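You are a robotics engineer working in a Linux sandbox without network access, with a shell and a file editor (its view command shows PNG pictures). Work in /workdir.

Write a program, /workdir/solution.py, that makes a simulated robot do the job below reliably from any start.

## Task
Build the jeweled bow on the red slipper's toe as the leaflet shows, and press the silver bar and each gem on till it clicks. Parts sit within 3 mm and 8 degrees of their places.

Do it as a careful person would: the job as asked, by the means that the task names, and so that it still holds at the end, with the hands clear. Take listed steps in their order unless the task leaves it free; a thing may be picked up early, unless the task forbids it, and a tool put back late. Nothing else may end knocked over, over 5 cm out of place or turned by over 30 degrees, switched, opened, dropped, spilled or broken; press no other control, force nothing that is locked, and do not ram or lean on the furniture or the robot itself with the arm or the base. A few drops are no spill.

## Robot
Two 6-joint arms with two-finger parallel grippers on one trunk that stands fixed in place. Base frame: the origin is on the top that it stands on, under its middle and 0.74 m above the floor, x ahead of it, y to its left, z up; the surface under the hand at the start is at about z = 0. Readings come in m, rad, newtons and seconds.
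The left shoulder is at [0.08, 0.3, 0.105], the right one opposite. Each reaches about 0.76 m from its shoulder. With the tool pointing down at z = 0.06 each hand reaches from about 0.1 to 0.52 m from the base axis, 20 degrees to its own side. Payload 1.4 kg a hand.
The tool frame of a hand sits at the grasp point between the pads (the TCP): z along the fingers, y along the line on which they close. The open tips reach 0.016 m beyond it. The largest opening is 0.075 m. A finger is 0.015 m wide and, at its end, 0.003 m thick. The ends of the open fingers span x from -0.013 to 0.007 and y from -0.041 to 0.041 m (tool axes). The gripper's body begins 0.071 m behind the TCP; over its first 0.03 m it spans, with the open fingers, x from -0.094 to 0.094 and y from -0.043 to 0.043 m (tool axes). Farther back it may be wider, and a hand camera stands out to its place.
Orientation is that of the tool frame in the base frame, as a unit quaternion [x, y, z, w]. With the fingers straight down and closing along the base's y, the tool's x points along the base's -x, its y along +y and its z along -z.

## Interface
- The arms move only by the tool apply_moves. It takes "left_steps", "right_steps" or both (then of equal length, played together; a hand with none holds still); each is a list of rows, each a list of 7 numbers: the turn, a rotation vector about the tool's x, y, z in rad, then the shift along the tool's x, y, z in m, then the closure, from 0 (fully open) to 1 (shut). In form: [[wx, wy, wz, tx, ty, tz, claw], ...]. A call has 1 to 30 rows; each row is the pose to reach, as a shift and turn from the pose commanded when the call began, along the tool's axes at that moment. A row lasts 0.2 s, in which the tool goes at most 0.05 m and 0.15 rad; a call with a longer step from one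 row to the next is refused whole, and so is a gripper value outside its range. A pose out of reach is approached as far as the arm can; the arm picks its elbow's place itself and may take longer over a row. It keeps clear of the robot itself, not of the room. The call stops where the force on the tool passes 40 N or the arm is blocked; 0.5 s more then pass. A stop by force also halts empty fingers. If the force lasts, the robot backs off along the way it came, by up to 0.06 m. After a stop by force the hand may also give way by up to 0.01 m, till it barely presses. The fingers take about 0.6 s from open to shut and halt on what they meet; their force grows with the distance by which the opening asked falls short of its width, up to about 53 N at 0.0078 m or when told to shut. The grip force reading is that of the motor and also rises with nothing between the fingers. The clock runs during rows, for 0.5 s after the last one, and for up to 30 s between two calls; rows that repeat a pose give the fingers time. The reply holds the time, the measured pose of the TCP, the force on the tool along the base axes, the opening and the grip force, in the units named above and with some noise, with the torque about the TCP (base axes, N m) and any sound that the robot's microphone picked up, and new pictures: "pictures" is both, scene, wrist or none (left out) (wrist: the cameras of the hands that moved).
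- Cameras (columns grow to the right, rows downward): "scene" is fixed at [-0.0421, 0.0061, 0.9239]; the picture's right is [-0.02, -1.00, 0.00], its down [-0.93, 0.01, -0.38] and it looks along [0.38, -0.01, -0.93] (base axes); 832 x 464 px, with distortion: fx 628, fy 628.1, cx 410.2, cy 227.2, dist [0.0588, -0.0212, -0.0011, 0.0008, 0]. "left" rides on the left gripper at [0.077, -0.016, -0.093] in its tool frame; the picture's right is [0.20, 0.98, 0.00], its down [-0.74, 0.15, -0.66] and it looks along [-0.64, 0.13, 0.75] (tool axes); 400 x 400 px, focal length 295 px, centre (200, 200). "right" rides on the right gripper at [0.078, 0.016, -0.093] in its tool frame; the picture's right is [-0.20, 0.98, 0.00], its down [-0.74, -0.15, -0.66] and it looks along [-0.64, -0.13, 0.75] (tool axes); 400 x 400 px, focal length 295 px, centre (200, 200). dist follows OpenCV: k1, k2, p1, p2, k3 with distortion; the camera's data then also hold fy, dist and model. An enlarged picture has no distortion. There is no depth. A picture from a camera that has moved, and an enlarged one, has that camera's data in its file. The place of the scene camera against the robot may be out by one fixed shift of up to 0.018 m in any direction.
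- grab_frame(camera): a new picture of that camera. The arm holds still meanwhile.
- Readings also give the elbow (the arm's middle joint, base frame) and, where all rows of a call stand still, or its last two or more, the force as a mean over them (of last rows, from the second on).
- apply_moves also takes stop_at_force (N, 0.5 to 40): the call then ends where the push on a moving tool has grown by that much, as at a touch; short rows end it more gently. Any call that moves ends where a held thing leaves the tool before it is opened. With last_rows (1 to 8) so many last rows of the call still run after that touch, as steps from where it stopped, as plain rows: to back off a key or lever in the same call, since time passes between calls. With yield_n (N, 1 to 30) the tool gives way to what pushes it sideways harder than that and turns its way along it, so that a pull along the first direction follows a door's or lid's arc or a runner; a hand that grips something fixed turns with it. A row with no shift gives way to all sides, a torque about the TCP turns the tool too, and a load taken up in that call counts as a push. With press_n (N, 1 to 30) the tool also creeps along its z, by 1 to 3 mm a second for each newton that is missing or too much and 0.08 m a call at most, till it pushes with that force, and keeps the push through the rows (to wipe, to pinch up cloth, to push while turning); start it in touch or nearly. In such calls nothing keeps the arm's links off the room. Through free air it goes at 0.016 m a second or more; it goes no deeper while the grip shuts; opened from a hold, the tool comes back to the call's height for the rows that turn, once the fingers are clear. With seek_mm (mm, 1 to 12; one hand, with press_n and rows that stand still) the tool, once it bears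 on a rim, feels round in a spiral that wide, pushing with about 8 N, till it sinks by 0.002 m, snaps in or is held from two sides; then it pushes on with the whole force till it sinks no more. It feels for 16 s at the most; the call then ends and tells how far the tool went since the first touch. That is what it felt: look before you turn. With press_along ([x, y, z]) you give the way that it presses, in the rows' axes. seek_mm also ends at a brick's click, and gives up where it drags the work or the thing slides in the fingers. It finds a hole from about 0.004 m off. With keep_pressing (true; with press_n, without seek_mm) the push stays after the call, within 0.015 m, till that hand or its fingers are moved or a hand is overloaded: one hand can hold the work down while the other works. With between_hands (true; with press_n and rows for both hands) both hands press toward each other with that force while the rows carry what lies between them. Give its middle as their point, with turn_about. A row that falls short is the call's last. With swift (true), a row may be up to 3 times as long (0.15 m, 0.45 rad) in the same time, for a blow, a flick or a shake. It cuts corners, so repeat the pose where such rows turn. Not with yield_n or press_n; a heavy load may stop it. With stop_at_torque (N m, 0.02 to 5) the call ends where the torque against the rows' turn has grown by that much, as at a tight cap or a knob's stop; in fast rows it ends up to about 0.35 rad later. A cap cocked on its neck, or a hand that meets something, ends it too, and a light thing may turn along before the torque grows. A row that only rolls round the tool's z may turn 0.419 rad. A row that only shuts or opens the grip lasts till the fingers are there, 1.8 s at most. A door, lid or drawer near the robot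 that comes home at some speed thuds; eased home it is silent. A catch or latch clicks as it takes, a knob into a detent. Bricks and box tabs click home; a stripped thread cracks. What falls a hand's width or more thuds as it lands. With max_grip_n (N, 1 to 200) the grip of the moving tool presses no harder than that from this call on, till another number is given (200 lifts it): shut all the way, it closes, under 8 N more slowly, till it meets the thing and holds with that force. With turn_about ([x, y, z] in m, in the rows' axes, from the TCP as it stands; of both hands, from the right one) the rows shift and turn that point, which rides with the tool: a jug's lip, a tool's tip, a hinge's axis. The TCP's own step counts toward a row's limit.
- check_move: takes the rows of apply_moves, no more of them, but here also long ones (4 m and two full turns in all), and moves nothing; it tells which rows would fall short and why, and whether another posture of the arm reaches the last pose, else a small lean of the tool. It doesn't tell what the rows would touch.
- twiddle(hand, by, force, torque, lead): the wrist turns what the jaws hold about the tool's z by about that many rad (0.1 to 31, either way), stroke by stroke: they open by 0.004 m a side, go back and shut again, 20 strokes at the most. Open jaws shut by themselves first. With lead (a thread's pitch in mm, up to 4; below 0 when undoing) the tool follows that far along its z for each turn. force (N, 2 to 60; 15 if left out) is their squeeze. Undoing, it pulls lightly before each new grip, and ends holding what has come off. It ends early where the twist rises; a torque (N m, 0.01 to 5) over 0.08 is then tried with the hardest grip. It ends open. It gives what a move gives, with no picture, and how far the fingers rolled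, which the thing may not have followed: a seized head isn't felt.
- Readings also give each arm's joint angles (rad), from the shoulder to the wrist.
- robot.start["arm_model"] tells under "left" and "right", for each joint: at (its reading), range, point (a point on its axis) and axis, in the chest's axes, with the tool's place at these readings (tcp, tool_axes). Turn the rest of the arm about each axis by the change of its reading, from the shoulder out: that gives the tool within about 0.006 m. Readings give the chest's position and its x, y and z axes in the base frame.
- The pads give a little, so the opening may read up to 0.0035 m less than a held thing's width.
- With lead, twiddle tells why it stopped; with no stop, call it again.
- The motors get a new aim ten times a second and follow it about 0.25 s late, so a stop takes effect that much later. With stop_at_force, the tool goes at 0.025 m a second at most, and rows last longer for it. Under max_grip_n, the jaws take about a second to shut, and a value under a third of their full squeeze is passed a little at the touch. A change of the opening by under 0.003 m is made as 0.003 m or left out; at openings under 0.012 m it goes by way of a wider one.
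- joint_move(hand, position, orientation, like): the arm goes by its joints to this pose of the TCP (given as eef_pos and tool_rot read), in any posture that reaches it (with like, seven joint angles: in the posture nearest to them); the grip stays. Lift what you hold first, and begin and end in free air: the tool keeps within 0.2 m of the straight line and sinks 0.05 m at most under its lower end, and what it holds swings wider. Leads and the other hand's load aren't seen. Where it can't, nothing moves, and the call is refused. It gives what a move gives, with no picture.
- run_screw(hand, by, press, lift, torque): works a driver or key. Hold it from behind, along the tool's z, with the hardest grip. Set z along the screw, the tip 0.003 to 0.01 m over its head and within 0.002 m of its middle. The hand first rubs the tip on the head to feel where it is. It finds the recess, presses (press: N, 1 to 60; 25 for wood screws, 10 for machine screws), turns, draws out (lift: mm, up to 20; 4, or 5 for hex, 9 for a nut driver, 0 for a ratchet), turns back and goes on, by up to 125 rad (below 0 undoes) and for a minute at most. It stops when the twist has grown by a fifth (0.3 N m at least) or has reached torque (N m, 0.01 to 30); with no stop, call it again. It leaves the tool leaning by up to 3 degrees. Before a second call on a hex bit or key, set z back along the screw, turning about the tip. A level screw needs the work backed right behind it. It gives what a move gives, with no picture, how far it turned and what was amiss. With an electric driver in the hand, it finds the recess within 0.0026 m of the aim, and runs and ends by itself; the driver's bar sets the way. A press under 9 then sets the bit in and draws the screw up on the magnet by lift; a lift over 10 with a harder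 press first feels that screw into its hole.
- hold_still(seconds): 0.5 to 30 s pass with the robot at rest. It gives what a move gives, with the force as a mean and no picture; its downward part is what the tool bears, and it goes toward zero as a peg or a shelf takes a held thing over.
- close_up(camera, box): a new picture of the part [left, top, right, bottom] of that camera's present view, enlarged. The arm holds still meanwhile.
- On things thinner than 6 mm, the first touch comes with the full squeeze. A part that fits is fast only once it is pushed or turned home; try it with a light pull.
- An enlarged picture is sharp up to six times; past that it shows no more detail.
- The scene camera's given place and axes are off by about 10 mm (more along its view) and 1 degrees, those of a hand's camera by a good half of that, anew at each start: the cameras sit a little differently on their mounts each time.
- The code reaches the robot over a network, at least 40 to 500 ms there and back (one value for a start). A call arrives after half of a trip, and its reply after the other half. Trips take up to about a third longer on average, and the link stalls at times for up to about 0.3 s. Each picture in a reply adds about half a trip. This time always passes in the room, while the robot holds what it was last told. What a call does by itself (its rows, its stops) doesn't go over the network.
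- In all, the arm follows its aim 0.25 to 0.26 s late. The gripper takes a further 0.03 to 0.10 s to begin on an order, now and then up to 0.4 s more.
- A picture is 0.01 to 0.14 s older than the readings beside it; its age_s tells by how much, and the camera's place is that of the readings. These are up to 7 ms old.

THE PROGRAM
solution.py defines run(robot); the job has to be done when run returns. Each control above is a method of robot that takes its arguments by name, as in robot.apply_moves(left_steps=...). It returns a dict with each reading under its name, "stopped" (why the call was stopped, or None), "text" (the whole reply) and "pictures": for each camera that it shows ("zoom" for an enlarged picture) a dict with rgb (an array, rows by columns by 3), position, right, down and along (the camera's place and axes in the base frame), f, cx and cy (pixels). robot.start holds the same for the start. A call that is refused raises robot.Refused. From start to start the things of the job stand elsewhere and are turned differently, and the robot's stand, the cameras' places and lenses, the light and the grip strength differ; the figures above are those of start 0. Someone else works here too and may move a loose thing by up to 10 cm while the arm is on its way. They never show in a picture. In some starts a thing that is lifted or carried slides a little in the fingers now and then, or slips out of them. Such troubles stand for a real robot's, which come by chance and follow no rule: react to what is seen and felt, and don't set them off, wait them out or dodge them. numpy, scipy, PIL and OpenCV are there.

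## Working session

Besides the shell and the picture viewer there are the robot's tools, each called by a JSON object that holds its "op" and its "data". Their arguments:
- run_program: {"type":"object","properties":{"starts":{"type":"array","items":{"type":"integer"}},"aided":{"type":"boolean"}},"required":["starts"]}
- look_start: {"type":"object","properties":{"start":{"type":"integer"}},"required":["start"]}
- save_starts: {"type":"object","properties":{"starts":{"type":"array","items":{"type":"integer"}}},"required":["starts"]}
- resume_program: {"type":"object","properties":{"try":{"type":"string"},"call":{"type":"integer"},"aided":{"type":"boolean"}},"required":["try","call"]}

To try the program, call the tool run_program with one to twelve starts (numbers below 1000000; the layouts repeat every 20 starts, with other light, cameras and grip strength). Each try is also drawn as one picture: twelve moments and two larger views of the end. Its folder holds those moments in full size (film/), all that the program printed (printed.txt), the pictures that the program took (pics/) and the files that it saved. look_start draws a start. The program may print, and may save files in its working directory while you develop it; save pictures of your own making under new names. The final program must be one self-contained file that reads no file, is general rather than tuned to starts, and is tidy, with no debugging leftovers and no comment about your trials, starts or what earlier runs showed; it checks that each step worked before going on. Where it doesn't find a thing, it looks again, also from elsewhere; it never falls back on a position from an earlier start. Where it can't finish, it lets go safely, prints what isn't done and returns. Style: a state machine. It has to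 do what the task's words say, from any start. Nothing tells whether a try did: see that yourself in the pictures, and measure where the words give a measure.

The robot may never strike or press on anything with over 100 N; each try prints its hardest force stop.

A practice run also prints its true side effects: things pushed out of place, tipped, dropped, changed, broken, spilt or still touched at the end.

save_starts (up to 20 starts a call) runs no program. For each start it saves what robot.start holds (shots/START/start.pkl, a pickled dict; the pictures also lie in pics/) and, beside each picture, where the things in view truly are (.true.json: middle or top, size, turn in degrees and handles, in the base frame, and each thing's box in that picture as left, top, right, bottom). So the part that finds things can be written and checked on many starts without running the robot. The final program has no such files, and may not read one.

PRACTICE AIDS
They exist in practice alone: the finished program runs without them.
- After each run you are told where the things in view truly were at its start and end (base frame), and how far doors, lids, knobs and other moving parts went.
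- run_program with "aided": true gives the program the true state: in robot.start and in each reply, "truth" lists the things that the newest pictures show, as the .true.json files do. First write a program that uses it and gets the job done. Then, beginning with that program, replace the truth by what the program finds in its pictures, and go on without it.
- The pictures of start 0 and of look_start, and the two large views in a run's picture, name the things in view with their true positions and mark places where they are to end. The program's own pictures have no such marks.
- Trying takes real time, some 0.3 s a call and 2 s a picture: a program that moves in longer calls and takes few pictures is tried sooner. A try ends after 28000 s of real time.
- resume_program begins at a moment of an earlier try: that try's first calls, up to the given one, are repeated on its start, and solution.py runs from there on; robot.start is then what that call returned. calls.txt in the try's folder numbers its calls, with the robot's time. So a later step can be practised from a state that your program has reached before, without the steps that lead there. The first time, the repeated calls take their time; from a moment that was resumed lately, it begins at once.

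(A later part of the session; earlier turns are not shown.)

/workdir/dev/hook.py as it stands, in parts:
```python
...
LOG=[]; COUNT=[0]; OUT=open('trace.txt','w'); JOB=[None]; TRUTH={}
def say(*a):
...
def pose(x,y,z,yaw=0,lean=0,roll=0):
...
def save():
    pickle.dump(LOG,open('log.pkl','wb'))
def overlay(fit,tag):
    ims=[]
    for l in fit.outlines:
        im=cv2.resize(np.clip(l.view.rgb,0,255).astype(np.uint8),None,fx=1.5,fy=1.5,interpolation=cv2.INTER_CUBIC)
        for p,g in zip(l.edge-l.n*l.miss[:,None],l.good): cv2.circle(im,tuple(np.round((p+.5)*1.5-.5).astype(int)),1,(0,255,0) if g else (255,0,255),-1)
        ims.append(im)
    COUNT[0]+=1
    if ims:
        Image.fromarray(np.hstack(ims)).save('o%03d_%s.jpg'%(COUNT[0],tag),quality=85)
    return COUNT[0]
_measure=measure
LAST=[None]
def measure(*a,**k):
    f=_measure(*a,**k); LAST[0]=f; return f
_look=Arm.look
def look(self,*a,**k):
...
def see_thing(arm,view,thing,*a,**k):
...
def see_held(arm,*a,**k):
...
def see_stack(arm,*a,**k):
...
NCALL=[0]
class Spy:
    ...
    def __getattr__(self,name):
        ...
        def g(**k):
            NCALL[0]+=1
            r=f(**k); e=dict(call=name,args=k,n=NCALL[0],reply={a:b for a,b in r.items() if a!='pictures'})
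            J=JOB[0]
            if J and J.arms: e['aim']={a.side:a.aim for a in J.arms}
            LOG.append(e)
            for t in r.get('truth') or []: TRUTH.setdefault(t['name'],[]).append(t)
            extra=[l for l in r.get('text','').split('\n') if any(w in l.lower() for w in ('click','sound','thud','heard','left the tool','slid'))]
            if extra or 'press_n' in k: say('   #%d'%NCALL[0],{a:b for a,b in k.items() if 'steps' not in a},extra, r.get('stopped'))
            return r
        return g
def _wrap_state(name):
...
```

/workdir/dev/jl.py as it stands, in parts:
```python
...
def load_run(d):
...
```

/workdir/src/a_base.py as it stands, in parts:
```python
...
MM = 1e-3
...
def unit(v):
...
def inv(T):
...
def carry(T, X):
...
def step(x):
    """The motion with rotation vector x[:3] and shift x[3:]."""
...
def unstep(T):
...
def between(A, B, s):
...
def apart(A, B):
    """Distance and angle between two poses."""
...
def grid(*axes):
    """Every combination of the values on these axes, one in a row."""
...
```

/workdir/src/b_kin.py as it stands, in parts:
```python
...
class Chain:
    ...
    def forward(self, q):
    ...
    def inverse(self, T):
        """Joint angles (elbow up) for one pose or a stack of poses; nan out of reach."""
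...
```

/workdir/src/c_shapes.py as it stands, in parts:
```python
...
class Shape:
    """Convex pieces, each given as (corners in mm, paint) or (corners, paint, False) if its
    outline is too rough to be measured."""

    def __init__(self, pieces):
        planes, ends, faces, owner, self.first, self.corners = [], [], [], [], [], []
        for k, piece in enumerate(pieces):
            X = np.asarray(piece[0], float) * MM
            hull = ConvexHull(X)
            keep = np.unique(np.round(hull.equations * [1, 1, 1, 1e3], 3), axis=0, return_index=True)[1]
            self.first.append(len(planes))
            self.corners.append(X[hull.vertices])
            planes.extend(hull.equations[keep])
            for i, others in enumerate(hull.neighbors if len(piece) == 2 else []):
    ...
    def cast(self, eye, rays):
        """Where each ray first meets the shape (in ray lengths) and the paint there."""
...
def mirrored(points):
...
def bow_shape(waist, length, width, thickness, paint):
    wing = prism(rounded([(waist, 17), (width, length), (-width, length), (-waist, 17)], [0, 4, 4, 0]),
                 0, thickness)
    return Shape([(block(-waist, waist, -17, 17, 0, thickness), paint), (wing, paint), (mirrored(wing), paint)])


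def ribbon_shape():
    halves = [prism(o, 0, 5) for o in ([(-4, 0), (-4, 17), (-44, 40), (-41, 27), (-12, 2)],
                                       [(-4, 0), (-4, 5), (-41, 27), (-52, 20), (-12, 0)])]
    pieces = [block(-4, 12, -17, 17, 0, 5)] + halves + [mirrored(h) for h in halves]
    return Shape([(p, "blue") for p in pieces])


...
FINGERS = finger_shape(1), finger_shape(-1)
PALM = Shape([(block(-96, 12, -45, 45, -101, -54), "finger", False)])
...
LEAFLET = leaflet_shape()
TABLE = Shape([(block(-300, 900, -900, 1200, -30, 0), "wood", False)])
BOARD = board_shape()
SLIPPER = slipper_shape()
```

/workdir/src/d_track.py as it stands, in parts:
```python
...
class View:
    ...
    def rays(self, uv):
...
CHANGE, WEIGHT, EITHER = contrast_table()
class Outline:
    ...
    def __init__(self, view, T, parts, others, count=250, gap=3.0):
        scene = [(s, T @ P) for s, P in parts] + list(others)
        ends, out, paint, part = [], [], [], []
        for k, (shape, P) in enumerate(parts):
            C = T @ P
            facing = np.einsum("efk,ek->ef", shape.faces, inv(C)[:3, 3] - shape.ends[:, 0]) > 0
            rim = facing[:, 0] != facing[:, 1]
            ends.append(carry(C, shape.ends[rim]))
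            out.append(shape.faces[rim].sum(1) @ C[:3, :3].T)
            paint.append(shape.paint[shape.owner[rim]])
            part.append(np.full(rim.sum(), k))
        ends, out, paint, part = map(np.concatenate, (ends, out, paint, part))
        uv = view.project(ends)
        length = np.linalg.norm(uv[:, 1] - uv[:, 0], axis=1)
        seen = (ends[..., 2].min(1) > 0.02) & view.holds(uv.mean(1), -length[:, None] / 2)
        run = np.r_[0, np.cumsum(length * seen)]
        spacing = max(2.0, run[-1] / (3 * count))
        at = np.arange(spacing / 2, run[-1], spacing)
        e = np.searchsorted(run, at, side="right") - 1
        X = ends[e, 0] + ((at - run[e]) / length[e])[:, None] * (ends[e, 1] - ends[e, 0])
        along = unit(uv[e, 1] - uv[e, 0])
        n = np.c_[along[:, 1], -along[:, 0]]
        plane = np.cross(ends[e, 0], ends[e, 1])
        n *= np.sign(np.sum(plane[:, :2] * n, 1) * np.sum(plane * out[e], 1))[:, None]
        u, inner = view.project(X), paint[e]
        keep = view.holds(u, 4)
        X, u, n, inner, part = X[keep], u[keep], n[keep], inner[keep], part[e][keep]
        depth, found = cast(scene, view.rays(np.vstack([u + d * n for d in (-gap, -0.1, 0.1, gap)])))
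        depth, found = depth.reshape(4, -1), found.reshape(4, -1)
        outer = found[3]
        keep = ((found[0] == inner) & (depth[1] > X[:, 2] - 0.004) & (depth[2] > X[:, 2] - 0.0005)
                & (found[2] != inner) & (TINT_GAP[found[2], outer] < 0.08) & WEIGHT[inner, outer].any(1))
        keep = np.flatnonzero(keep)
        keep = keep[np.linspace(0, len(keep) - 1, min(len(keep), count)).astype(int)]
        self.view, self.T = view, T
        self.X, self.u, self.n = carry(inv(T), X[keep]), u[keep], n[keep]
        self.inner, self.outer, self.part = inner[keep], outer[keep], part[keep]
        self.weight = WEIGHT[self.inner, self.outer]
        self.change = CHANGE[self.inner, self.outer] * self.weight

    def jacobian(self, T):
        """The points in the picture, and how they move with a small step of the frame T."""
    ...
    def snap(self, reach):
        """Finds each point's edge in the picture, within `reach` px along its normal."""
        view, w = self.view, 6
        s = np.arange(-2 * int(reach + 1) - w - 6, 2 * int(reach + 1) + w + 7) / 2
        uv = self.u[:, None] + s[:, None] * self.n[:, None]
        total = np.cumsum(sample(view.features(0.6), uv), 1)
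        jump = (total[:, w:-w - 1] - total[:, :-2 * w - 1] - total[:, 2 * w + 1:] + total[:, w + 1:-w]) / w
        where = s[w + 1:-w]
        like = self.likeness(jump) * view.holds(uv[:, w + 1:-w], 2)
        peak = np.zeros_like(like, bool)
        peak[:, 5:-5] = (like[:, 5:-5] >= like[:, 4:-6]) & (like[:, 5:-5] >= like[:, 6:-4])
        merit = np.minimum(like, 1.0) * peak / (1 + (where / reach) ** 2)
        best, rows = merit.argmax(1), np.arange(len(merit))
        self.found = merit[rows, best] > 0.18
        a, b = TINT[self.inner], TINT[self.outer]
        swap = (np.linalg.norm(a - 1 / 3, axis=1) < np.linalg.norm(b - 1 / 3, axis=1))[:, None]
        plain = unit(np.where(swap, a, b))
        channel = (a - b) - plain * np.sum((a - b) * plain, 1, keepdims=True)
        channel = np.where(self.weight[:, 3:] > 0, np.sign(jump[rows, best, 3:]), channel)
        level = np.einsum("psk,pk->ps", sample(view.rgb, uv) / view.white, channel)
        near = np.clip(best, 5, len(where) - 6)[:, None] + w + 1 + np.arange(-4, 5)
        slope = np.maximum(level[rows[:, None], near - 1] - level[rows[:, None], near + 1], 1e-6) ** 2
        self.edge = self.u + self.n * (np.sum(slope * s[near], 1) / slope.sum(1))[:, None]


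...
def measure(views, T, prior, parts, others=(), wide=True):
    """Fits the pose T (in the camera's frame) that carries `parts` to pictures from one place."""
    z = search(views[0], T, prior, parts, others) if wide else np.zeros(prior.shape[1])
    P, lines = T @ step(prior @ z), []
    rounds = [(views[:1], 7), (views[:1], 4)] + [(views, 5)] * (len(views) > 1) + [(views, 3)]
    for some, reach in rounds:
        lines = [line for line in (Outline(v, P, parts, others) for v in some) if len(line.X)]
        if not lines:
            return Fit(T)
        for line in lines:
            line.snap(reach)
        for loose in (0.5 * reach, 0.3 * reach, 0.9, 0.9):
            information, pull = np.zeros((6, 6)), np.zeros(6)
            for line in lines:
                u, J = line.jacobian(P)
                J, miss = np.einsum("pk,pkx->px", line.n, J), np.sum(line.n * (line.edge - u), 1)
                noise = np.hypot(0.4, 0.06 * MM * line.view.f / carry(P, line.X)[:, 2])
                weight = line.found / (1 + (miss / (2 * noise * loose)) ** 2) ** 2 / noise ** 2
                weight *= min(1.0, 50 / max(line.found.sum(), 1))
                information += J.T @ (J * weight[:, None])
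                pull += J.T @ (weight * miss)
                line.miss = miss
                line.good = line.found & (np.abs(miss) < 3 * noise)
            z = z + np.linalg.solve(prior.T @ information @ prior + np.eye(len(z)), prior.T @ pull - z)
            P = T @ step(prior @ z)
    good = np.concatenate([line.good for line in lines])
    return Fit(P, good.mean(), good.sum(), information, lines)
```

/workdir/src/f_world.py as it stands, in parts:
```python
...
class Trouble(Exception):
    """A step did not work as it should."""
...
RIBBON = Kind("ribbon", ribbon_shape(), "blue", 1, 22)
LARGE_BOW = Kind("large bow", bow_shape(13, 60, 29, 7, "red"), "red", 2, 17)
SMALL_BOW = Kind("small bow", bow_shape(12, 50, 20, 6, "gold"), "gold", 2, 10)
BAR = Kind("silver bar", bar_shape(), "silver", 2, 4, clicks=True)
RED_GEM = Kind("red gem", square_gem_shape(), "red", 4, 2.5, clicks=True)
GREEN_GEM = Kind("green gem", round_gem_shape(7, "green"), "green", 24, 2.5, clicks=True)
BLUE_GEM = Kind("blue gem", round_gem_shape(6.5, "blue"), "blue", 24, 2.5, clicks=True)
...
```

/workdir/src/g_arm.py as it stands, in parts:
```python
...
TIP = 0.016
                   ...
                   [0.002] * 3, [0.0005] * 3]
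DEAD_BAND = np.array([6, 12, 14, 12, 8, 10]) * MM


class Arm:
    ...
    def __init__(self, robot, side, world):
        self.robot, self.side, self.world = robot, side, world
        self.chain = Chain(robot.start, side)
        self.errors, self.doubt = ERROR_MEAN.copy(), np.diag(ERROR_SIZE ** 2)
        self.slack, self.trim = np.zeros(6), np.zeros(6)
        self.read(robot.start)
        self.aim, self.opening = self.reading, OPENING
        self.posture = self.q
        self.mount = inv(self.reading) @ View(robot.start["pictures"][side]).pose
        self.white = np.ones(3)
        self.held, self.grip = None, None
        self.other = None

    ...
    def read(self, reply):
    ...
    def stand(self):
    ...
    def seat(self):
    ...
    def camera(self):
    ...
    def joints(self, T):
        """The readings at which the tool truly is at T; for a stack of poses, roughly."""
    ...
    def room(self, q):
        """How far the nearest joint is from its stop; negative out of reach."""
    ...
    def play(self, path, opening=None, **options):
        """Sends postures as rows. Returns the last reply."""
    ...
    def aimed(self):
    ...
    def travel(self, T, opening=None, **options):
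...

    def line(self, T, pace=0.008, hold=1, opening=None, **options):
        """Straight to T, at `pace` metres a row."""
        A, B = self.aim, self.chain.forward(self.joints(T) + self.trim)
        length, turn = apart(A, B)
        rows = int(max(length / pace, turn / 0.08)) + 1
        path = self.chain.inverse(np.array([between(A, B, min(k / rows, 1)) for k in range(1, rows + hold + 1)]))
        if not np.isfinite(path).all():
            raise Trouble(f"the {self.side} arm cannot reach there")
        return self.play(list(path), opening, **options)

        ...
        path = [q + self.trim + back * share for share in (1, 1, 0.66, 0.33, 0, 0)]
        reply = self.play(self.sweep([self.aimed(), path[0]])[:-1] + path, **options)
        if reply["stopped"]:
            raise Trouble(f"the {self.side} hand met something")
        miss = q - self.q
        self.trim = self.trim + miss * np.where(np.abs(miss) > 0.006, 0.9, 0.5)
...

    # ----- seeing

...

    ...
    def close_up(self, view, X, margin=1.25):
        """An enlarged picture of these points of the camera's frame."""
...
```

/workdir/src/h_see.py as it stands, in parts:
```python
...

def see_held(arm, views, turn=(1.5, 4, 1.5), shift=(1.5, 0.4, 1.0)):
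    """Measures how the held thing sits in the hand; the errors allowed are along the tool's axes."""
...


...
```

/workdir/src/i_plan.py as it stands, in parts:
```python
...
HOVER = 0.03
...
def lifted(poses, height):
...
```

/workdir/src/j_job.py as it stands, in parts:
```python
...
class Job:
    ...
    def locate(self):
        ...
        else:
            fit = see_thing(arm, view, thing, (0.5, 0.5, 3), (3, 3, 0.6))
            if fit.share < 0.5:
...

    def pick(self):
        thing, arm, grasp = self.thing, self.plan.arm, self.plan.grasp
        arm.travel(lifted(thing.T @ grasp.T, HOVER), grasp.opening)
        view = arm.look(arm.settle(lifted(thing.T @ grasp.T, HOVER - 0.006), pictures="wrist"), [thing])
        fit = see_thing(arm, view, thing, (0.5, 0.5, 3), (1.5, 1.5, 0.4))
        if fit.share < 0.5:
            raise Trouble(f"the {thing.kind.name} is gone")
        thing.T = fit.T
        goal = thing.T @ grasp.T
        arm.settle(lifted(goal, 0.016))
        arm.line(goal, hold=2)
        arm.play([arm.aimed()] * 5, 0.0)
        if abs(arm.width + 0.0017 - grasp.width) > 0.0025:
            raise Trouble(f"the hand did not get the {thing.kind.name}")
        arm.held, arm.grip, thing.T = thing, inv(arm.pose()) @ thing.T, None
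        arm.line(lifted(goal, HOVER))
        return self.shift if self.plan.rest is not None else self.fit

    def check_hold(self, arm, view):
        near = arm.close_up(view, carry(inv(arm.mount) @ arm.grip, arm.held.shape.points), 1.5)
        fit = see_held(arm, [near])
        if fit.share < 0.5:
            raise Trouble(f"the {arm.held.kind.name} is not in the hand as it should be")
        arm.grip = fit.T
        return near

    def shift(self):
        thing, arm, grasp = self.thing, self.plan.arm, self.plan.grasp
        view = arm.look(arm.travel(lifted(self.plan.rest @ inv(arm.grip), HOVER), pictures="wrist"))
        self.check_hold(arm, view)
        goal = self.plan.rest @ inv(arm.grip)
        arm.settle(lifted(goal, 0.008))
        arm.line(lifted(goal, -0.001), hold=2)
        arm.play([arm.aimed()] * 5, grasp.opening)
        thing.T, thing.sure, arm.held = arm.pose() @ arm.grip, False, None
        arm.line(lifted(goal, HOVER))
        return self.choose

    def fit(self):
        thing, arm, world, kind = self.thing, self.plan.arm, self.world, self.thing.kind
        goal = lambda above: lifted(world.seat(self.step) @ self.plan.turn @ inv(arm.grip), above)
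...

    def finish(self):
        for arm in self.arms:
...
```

```bash
cd /workdir && python3 - <<'EOF'
import sys; sys.argv=['x']
exec(open('/workdir/dev/jl.py').read().split("if __name__")[0])
np.set_printoptions(precision=1)
O=load_run('runs/012_start9'); print(O[0]['ch'].range)
for o in O[144:166]:
    ch=o['ch']; room=np.minimum(o['path']-ch.range[:,0],ch.range[:,1]-o['path']).min(0)
    txt=[l for l in o['e']['reply']['text'].split('\n') if not l.startswith(('left','right','t:','chest'))]
    print(o['n'],len(o['path']),'err',(o['path'][-1]-o['q'])*1e3,'room',room[[2,3]]*1e3,o['e']['reply']['stopped'],txt)
O=load_run('runs/010_start9')
for o in O:
    ch=o['ch']; room=np.minimum(o['path']-ch.range[:,0],ch.range[:,1]-o['path']).min(0)
    txt=[l for l in o['e']['reply']['text'].split('\n') if not l.startswith(('left','right','t:','chest'))]
    if 50<o['n']<61: print(o['n'],len(o['path']),'err',(o['path'][-1]-o['q'])*1e3,'room',room[[2,3]]*1e3,o['e']['reply']['stopped'],[t[:100] for t in txt])
EOF
```

```text
[[-2.6  3. ]
 [-1.5  2.1]
 [ 0.   3.1]
 [-1.5  1.5]
 [ 0.   3.1]
 [-2.1  2.1]]
147 6 err [  3.1   8.8  16.2 -12.3  -1.3   3.1] room [1262.6  309.9] None []
148 9 err [ 0.   1.1  8.  -5.8  2.1 -1.4] room [1202.7  352.4] None []
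149 16 err [ 5.7 12.9  2.6 -6.7  1.6  4.2] room [849.8  58.6] None []
150 8 err [  4.2   6.8  14.4 -14.1   0.4   4.2] room [873.2 106.7] None []
151 7 err [  7.5 -18.6  11.8 -10.5  -0.4   4.6] room [897.4  91.9] None []
152 13 err [  5.4 -10.4   8.7  -9.6   1.6   5.4] room [1051.6  195.6] None []
153 9 err [ -0.3 -16.9  12.4 -11.1   0.7  -3.1] room [839.3  65.3] None []
154 15 err [ 1.3  0.4 -1.8 -2.7  2.  -1.5] room [971.7 136.9] None []
155 7 err [ -2.5   5.   14.4 -15.1   0.9  -5.3] room [831.1  56.3] None []
156 15 err [-0.2 -0.1  2.5 -4.9  3.1  2.7] room [924.2 115.8] None []
157 7 err [ -5.8  -1.7  21.3 -19.3   2.8  -5.8] room [961.6  83. ] None []
158 19 err [ 0.8 -0.9 -0.2 -0.2  1.6  0.8] room [1004.1  118.1] None []
159 11 err [  2.5 -22.9  16.  -14.3   1.4   2.6] room [699.1  -6.9] None []
160 9 err [-0.8 -0.5 -2.  -0.4  0.4 -0.8] room [883.5  90.8] None []
161 11 err [  0.1 -50.1 125.1 -69.    1.9   2.9] room [608.3 -58.2] None []
162 8 err [ -0.7 -50.6 102.9 -59.1   2.4   0.7] room [842.1  83.5] None []
163 6 err [ -0.9 -49.4 102.9 -60.4   2.5   0.5] room [957.5 127. ] None []
164 13 err [ -2.5 -39.3  92.  -53.9   1.6   0.3] room [1028.1  190.9] None []
165 6 err [  0.5 -22.8  89.4 -62.3   0.7   1.9] room [1010.3  153.4] None []
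166 15 err [ -5.1 -33.1  84.9 -48.6   2.3  -5.1] room [1012.9  160.8] None []
167 8 err [-21.1   9.   54.  -47.    1.9 -18.3] room [782.4  13.4] None []
168 15 err [-14.3   6.4  56.9 -54.5   1.6 -14.3] room [816.4  46.1] None []
51 14 err [  5.7  11.8  -9.2  -7.5 -10.9   5. ] room [1101.3  118.6] None []
53 30 err [  5.3  17.4 -15.   10.8  11.6 -11.7] room [982.1 203.1] None []
54 8 err [  7.4  14.3 -11.2   8.1  12.3  -5.2] room [942. 183.] None []
55 7 err [-5.1  4.  -1.8 -1.6 -3.3 -8.4] room [932.9 173.9] None []
57 7 err [ -5.6  -4.7  14.4 -13.8  -2.5 -10.9] room [963.5 208. ] None []
58 5 err [-4.6 -5.1 -5.   0.6 -3.1 -5. ] room [1021.8  265.7] None []
59 5 err [-5.2 -5.9 -4.5 -0.9 -5.3 -5.6] room [1069.1  313.8] None []
60 5 err [-3.5 -6.8 -2.4  1.2 -1.2 -6.8] room [951.5 195.8] None []
```

```bash
cd /workdir && python3 - <<'EOF'
import re
def sub(f,a,b,n=1):
    s=open(f).read(); assert s.count(a)>=1,(f,a); open(f,'w').write(s.replace(a,b) if n==0 else s.replace(a,b,n))
sub('src/c_shapes.py','''    outline is too rough to be measured."""

    def __init__(self, pieces):
''','''    outline is too rough to be measured. `gloss` is the height in mm of side faces that mirror
    their background when they are seen aslant."""

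    def __init__(self, pieces, gloss=0):
        self.gloss = gloss * MM
''')
sub('src/c_shapes.py','''(wing, paint), (mirrored(wing), paint)])''','''(wing, paint), (mirrored(wing), paint)],
                 gloss=thickness)''')
sub('src/c_shapes.py','''Shape([(p, "blue") for p in pieces])''','''Shape([(p, "blue") for p in pieces], gloss=5)''')
sub('src/d_track.py','''        ends, out, paint, part = [], [], [], []
''','''        ends, out, paint, part, sides = [], [], [], [], []
''')
sub('src/d_track.py','''            facing = np.einsum("efk,ek->ef", shape.faces, inv(C)[:3, 3] - shape.ends[:, 0]) > 0
            rim = facing[:, 0] != facing[:, 1]
''','''            slant = np.einsum("efk,ek->ef", shape.faces, unit(inv(C)[:3, 3] - shape.ends[:, 0]))
            low, high, glossy = slant.min(1), slant.max(1), shape.gloss > 0
            level = np.abs(shape.faces[..., 2]).max(1) > 0.99
            crease = glossy & level & (low > 0) & (low < 0.36)
            rim = crease | (low <= 0) & (high > 0.14 * glossy)
            sides.append(shape.gloss * np.c_[low * crease, high * (high < 0.45)][rim])
''')
sub('src/d_track.py','''        ends, out, paint, part = map(np.concatenate, (ends, out, paint, part))
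''','''        ends, out, paint, part, sides = map(np.concatenate, (ends, out, paint, part, sides))
''')
sub('src/d_track.py','''        X, u, n, inner, part = X[keep], u[keep], n[keep], inner[keep], part[e][keep]
        depth, found = cast(scene, view.rays(np.vstack([u + d * n for d in (-gap, -0.1, 0.1, gap)])))
''','''        X, u, n, inner, part = X[keep], u[keep], n[keep], inner[keep], part[e][keep]
        sides = sides[e][keep] * view.f / X[:, 2:]
        beyond = u + 1.1 * sides[:, :1] * n
        depth, found = cast(scene, view.rays(np.vstack([u - gap * n, u - 0.1 * n, beyond + 0.1 * n, beyond + gap * n])))
''')
sub('src/d_track.py','''        self.weight = WEIGHT[self.inner, self.outer]
''','''        self.leeway = np.where(sides[keep].max(1) > 3, 0.6 * sides[keep].max(1), np.inf)
        self.weight = WEIGHT[self.inner, self.outer]
''')
sub('src/d_track.py','''        merit = np.minimum(like, 1.0) * peak / (1 + (where / reach) ** 2)
''','''        merit = np.minimum(like, 1.0) * peak * (np.abs(where) < self.leeway[:, None]) / (1 + (where / reach) ** 2)
''')
sub('src/d_track.py','''            information, pull = np.zeros((6, 6)), np.zeros(6)
            for line in lines:
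                u, J = line.jacobian(P)
                J, miss = np.einsum("pk,pkx->px", line.n, J), np.sum(line.n * (line.edge - u), 1)
                noise = np.hypot(0.4, 0.06 * MM * line.view.f / carry(P, line.X)[:, 2])
                weight = line.found / (1 + (miss / (2 * noise * loose)) ** 2) ** 2 / noise ** 2
                weight *= min(1.0, 50 / max(line.found.sum(), 1))
                information += J.T @ (J * weight[:, None])
                pull += J.T @ (weight * miss)
                line.miss = miss
                line.good = line.found & (np.abs(miss) < 3 * noise)
''','''            information, pull = np.diag([0.0] * 6 + [1]), np.zeros(7)
            for line in lines:
                u, J = line.jacobian(P)
                scale = MM * line.view.f / carry(P, line.X)[:, 2]
                J = np.c_[np.einsum("pk,pkx->px", line.n, J), np.hypot(0.25, 0.08 * scale)]
                miss, noise = np.sum(line.n * (line.edge - u), 1), np.hypot(0.4, 0.06 * scale)
                line.miss = miss - swell * J[:, 6]
                line.good = line.found & (np.abs(line.miss) < 3 * noise)
                weight = line.found / (1 + (line.miss / (2 * noise * loose)) ** 2) ** 2 / noise ** 2
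                weight *= min(1.0, 50 / max(line.found.sum(), 1))
                information += J.T @ (J * weight[:, None])
                pull += J.T @ (weight * miss)
            swell, share = pull[6] / information[6, 6], information[:6, 6] / information[6, 6]
            information, pull = information[:6, :6] - np.outer(share, information[6, :6]), pull[:6] - share * pull[6]
''')
sub('src/d_track.py','''    P, lines = T @ step(prior @ z), []
''','''    P, lines, swell = T @ step(prior @ z), [], 0.0
''')
sub('src/d_track.py','''    """Fits the pose T (in the camera's frame) that carries `parts` to pictures from one place."""''','''    """Fits the pose T (in the camera's frame) that carries `parts` to pictures from one place. Blur
    may swell or shrink a whole outline a little; that is fitted along and then dropped."""''')
s=open('src/g_arm.py').read()
a=s.index('    def line(self'); b=s.index('    # ----- seeing')
s=s[:a]+'''    def straight(self, T, pace, hold):
        """Postures on the straight line to T, at about `pace` metres a row."""
        A, B = self.aim, self.chain.forward(self.joints(T))
        length, turn = apart(A, B)
        rows = int(max(length / pace, turn / 0.04)) + 1
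        shares = (1 - np.cos(np.pi * np.minimum(np.arange(1, rows + hold + 1) / rows, 1))) / 2
        path = self.chain.inverse(np.array([between(A, B, s) for s in shares]))
        if self.room(path).min() < 0:
            raise Trouble(f"the {self.side} arm cannot reach there")
        return path

    def line(self, T, pace=0.008, opening=None, **options):
        if self.room(self.joints(T)) < 0:
            raise Trouble(f"the {self.side} arm cannot reach there")
        return self.play(list(self.straight(T, pace, 1)), opening, **options)

    def settle(self, T, pace=0.005, touching=False, **options):
        """Goes straight to T with a shiver that dies away, which frees the joints from their
        friction and centres their play. The shiver is signed so as to move the fingertips least."""
        if self.room(self.joints(T)) < 0:
            raise Trouble(f"the {self.side} arm cannot reach there")
        self.slack = np.zeros(6)
        path = self.straight(T, pace, 9)
        shivers = grid(*[(1, -1)] * 6) * SHIVER
        J = self.chain.jacobian(path[-1], carry(self.chain.forward(path[-1]), [0, 0, TIP]))[3:]
        shiver = shivers[np.linalg.norm(shivers @ J.T, axis=1).argmin()]
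        left = np.arange(len(path))[::-1]
        reply = self.play(list(path + np.outer((-1.0) ** left * np.minimum(left / 9, 1), shiver)), **options)
        self.slack = np.zeros(6)
        if reply["stopped"]:
            raise Trouble(f"the {self.side} hand met something")
        if not touching:
            self.aim = between(self.aim, self.reading, 0.9 if apart(self.aim, self.reading)[0] > 0.002 else 0.35)
        return reply

'''+s[b:]
s=s.replace("self.slack, self.trim = np.zeros(6), np.zeros(6)","self.slack = np.zeros(6)").replace("        self.trim = np.zeros(6)\n","")
s=s.replace("DEAD_BAND = np.array([6, 12, 14, 12, 8, 10]) * MM\n","DEAD_BAND = np.array([6, 12, 14, 12, 8, 10]) * MM\nSHIVER = np.array([15, 21, 21, 24, 24, 21]) * MM\n")
open('src/g_arm.py','w').write(s)

s=open('src/j_job.py').read()
a=s.index('    def pick(self'); b=s.index('    def finish(self')
s=s[:a]+'''    def pick(self):
        thing, arm, grasp = self.thing, self.plan.arm, self.plan.grasp
        arm.travel(lifted(thing.T @ grasp.T, HOVER), grasp.opening)
        view = arm.look(arm.settle(lifted(thing.T @ grasp.T, HOVER - 0.008), pictures="wrist"), [thing])
        fit = see_thing(arm, view, thing, (0.1, 0.1, 3), (1.5, 1.5, 0.1))
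        if fit.share < 0.5:
            raise Trouble(f"the {thing.kind.name} is gone")
        thing.T = fit.T
        goal = thing.T @ grasp.T
        arm.settle(goal)
        arm.play([arm.aimed()] * 5, 0.0)
        if abs(arm.width + 0.0017 - grasp.width) > 0.0025:
            raise Trouble(f"the hand did not get the {thing.kind.name}")
        slip = unstep(inv(arm.pose()) @ thing.T @ grasp.T) * [0, 1, 0, 1, 0, 1]
        arm.held, arm.grip, thing.T = thing, step(slip) @ inv(grasp.T), None
        arm.line(lifted(goal, HOVER))
        return self.shift if self.plan.rest is not None else self.fit

    def check_hold(self, arm, view):
        near = arm.close_up(view, carry(inv(arm.mount) @ arm.grip, arm.held.shape.points), 1.5)
        fit = see_held(arm, [near])
        if fit.share < 0.4:
            raise Trouble(f"the {arm.held.kind.name} is not in the hand as it should be")
        arm.grip = fit.T
        return near

    def shift(self):
        thing, arm, grasp = self.thing, self.plan.arm, self.plan.grasp
        view = arm.look(arm.travel(lifted(self.plan.rest @ inv(arm.grip), HOVER), pictures="wrist"))
        self.check_hold(arm, view)
        goal = self.plan.rest @ inv(arm.grip)
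        arm.settle(lifted(goal, -0.001), touching=True)
        arm.play([arm.aimed()] * 5, grasp.opening)
        thing.T, thing.sure, arm.held = arm.pose() @ arm.grip, False, None
        arm.line(lifted(goal, HOVER))
        return self.choose

    def fit(self):
        thing, arm, world, kind = self.thing, self.plan.arm, self.world, self.thing.kind
        goal = lambda above: lifted(world.seat(self.step) @ self.plan.turn @ inv(arm.grip), above)
        stack = lambda: carry(inv(arm.camera()) @ world.plate, grid([-0.012, 0.012], [-0.05, 0.05], [0, 0.025]))
        arm.travel(goal(kind.depth + 0.025))
        view = arm.look(arm.settle(goal(kind.depth + 0.007), pictures="wrist"))
        near = self.check_hold(arm, view)
        see_stack(arm, [near] if not kind.gem else [arm.close_up(view, stack(), 1.1)], 0.5, 0.6)
        for _ in range(3):
            arm.settle(goal(kind.depth + 0.003))
            if np.linalg.norm((arm.pose() - goal(0))[:2, 3]) < 0.0007:
                break
        arm.settle(goal(max(kind.depth - 0.006, -0.002)), pace=0.002, touching=True, pictures="wrist")
        if not kind.clicks:
            arm.settle(goal(-0.001), touching=True, pictures="wrist")
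        else:
            down = arm.aim[:3, :3].T @ -arm.stand()[2, :3]
            for force in (8, 16, 25):
                reply = arm.play([arm.aimed()] * 6, press_n=force, press_along=[float(v) for v in down], pictures="wrist")
                if "click" in reply["text"]:
                    break
        thing.T, thing.seated, arm.held = world.seat(self.step) @ self.plan.turn, True, None
        arm.play([arm.aimed()] * 5, self.plan.grasp.width + 0.006)
        arm.line(goal(kind.depth + 0.02))
        view = arm.look(arm.settle(goal(kind.depth + 0.025), pictures="wrist"))
        see_stack(arm, [arm.close_up(view, stack(), 1.1)])
        self.step += 1
        return self.choose

'''+s[b:]
s=s.replace("(0.5, 0.5, 3), (3, 3, 0.6))","(0.1, 0.1, 3), (3, 3, 0.1))")
open('src/j_job.py','w').write(s)
sub('src/h_see.py','turn=(1.5, 4, 1.5), shift=(1.5, 0.4, 1.0)','turn=(0.7, 2, 0.7), shift=(1.0, 0.3, 0.7)')
sub('dev/hook.py','''    f=_measure(*a,**k); LAST[0]=f; return f
''','''    f=_measure(*a,**k); LAST[0]=f; LAST[1:]=[a,k]; return f
NAMES={id(v):k for k,v in dict(BOARD=BOARD,TABLE=TABLE,SLIPPER=SLIPPER,LEAFLET=LEAFLET,PALM=PALM,F0=FINGERS[0],F1=FINGERS[1],RIBBON=RIBBON.shape,LARGE_BOW=LARGE_BOW.shape,SMALL_BOW=SMALL_BOW.shape,BAR=BAR.shape,RED_GEM=RED_GEM.shape,GREEN_GEM=GREEN_GEM.shape,BLUE_GEM=BLUE_GEM.shape).items()}
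MEAS={}
def keep_measure(tag):
    a,k=LAST[1:]; nm=lambda L:[(NAMES[id(s)],T) for s,T in L]
    MEAS[COUNT[0]]=dict(tag=tag,views=[dict(rgb=v.rgb.astype(np.uint8),f=v.f,centre=v.centre,white=v.white) for v in a[0]],T=a[1],prior=a[2],parts=nm(a[3]),others=nm(a[4]) if len(a)>4 else [],k=k,out=LAST[0].T)
''')
sub('dev/hook.py','''    COUNT[0]+=1
''','''    COUNT[0]+=1; keep_measure(tag)
''')
sub('dev/hook.py','''    pickle.dump(LOG,open('log.pkl','wb'))''','''    pickle.dump(LOG,open('log.pkl','wb')); pickle.dump(MEAS,open('meas.pkl','wb'))''')
sub('dev/hook.py','''            if extra or 'press_n' in k: say('   #%d'%NCALL[0],{a:b for a,b in k.items() if 'steps' not in a},extra, r.get('stopped'))''','''            if extra or 'press_n' in k:
                sd='left' if 'left_steps' in k else 'right'
                say('   #%d'%NCALL[0],k.get('press_n'),k.get('seek_mm'),extra, r.get('stopped'),r.get(sd+'_eef_pos'),r.get(sd+'_mean force'))''')
EOF
python3 build.py src/*.py dev/hook.py
```

```text
(no output)
```

{"op": "run_program", "data": {"starts": [9], "aided": true}}

```text
start 9: the program ran to its end; ended at 368 s after 143 calls; force stops 0; side effects: none; picture: runs/013_start9/film.png
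truly, at the start (base frame, m): ribbon tail piece middle [0.295, 0.385, 0.023], turned -90.0 degrees; large bow middle [0.425, 0.45, 0.024], turned -90.0 degrees; small bow middle [0.435, 0.07, 0.023], turned -90.0 degrees; setting bar middle [0.31, 0.48, 0.024], turned 0.0 degrees; square gem middle [0.341, 0.157, 0.021], turned -26.0 degrees; round gem middle [0.292, -0.012, 0.018], turned 65.0 degrees; round gem middle [0.285, 0.173, 0.018], turned 119.0 degrees; round gem middle [0.369, 0.347, 0.018], turned 110.0 degrees; flat glitter slipper middle [0.36, 0.26, 0.048], turned -90.0 degrees; bow work board middle [0.36, 0.26, 0.014], turned -90.0 degrees; bow leaflet middle [0.619, 0.347, 0.133], turned -90.0 degrees
truly, at the end (base frame, m): ribbon tail piece middle [0.278, 0.264, 0.064], turned -91.0 degrees; large bow middle [0.297, 0.264, 0.07], turned -91.0 degrees; small bow middle [0.297, 0.264, 0.077], turned -91.0 degrees; setting bar middle [0.297, 0.263, 0.085], turned -90.0 degrees; square gem middle [0.297, 0.263, 0.092], turned -1.0 degrees; round gem middle [0.292, -0.012, 0.018], turned 65.0 degrees; round gem middle [0.298, 0.283, 0.094], turned 102.0 degrees; round gem middle [0.259, 0.111, 0.021], turned -96.0 degrees; round gem middle [0.369, 0.347, 0.018], turned 110.0 degrees; flat glitter slipper middle [0.359, 0.263, 0.048], turned -91.0 degrees; bow work board middle [0.36, 0.26, 0.014], turned -90.0 degrees; bow leaflet middle [0.619, 0.347, 0.133], turned -90.0 degrees
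the right camera does not show the board
```

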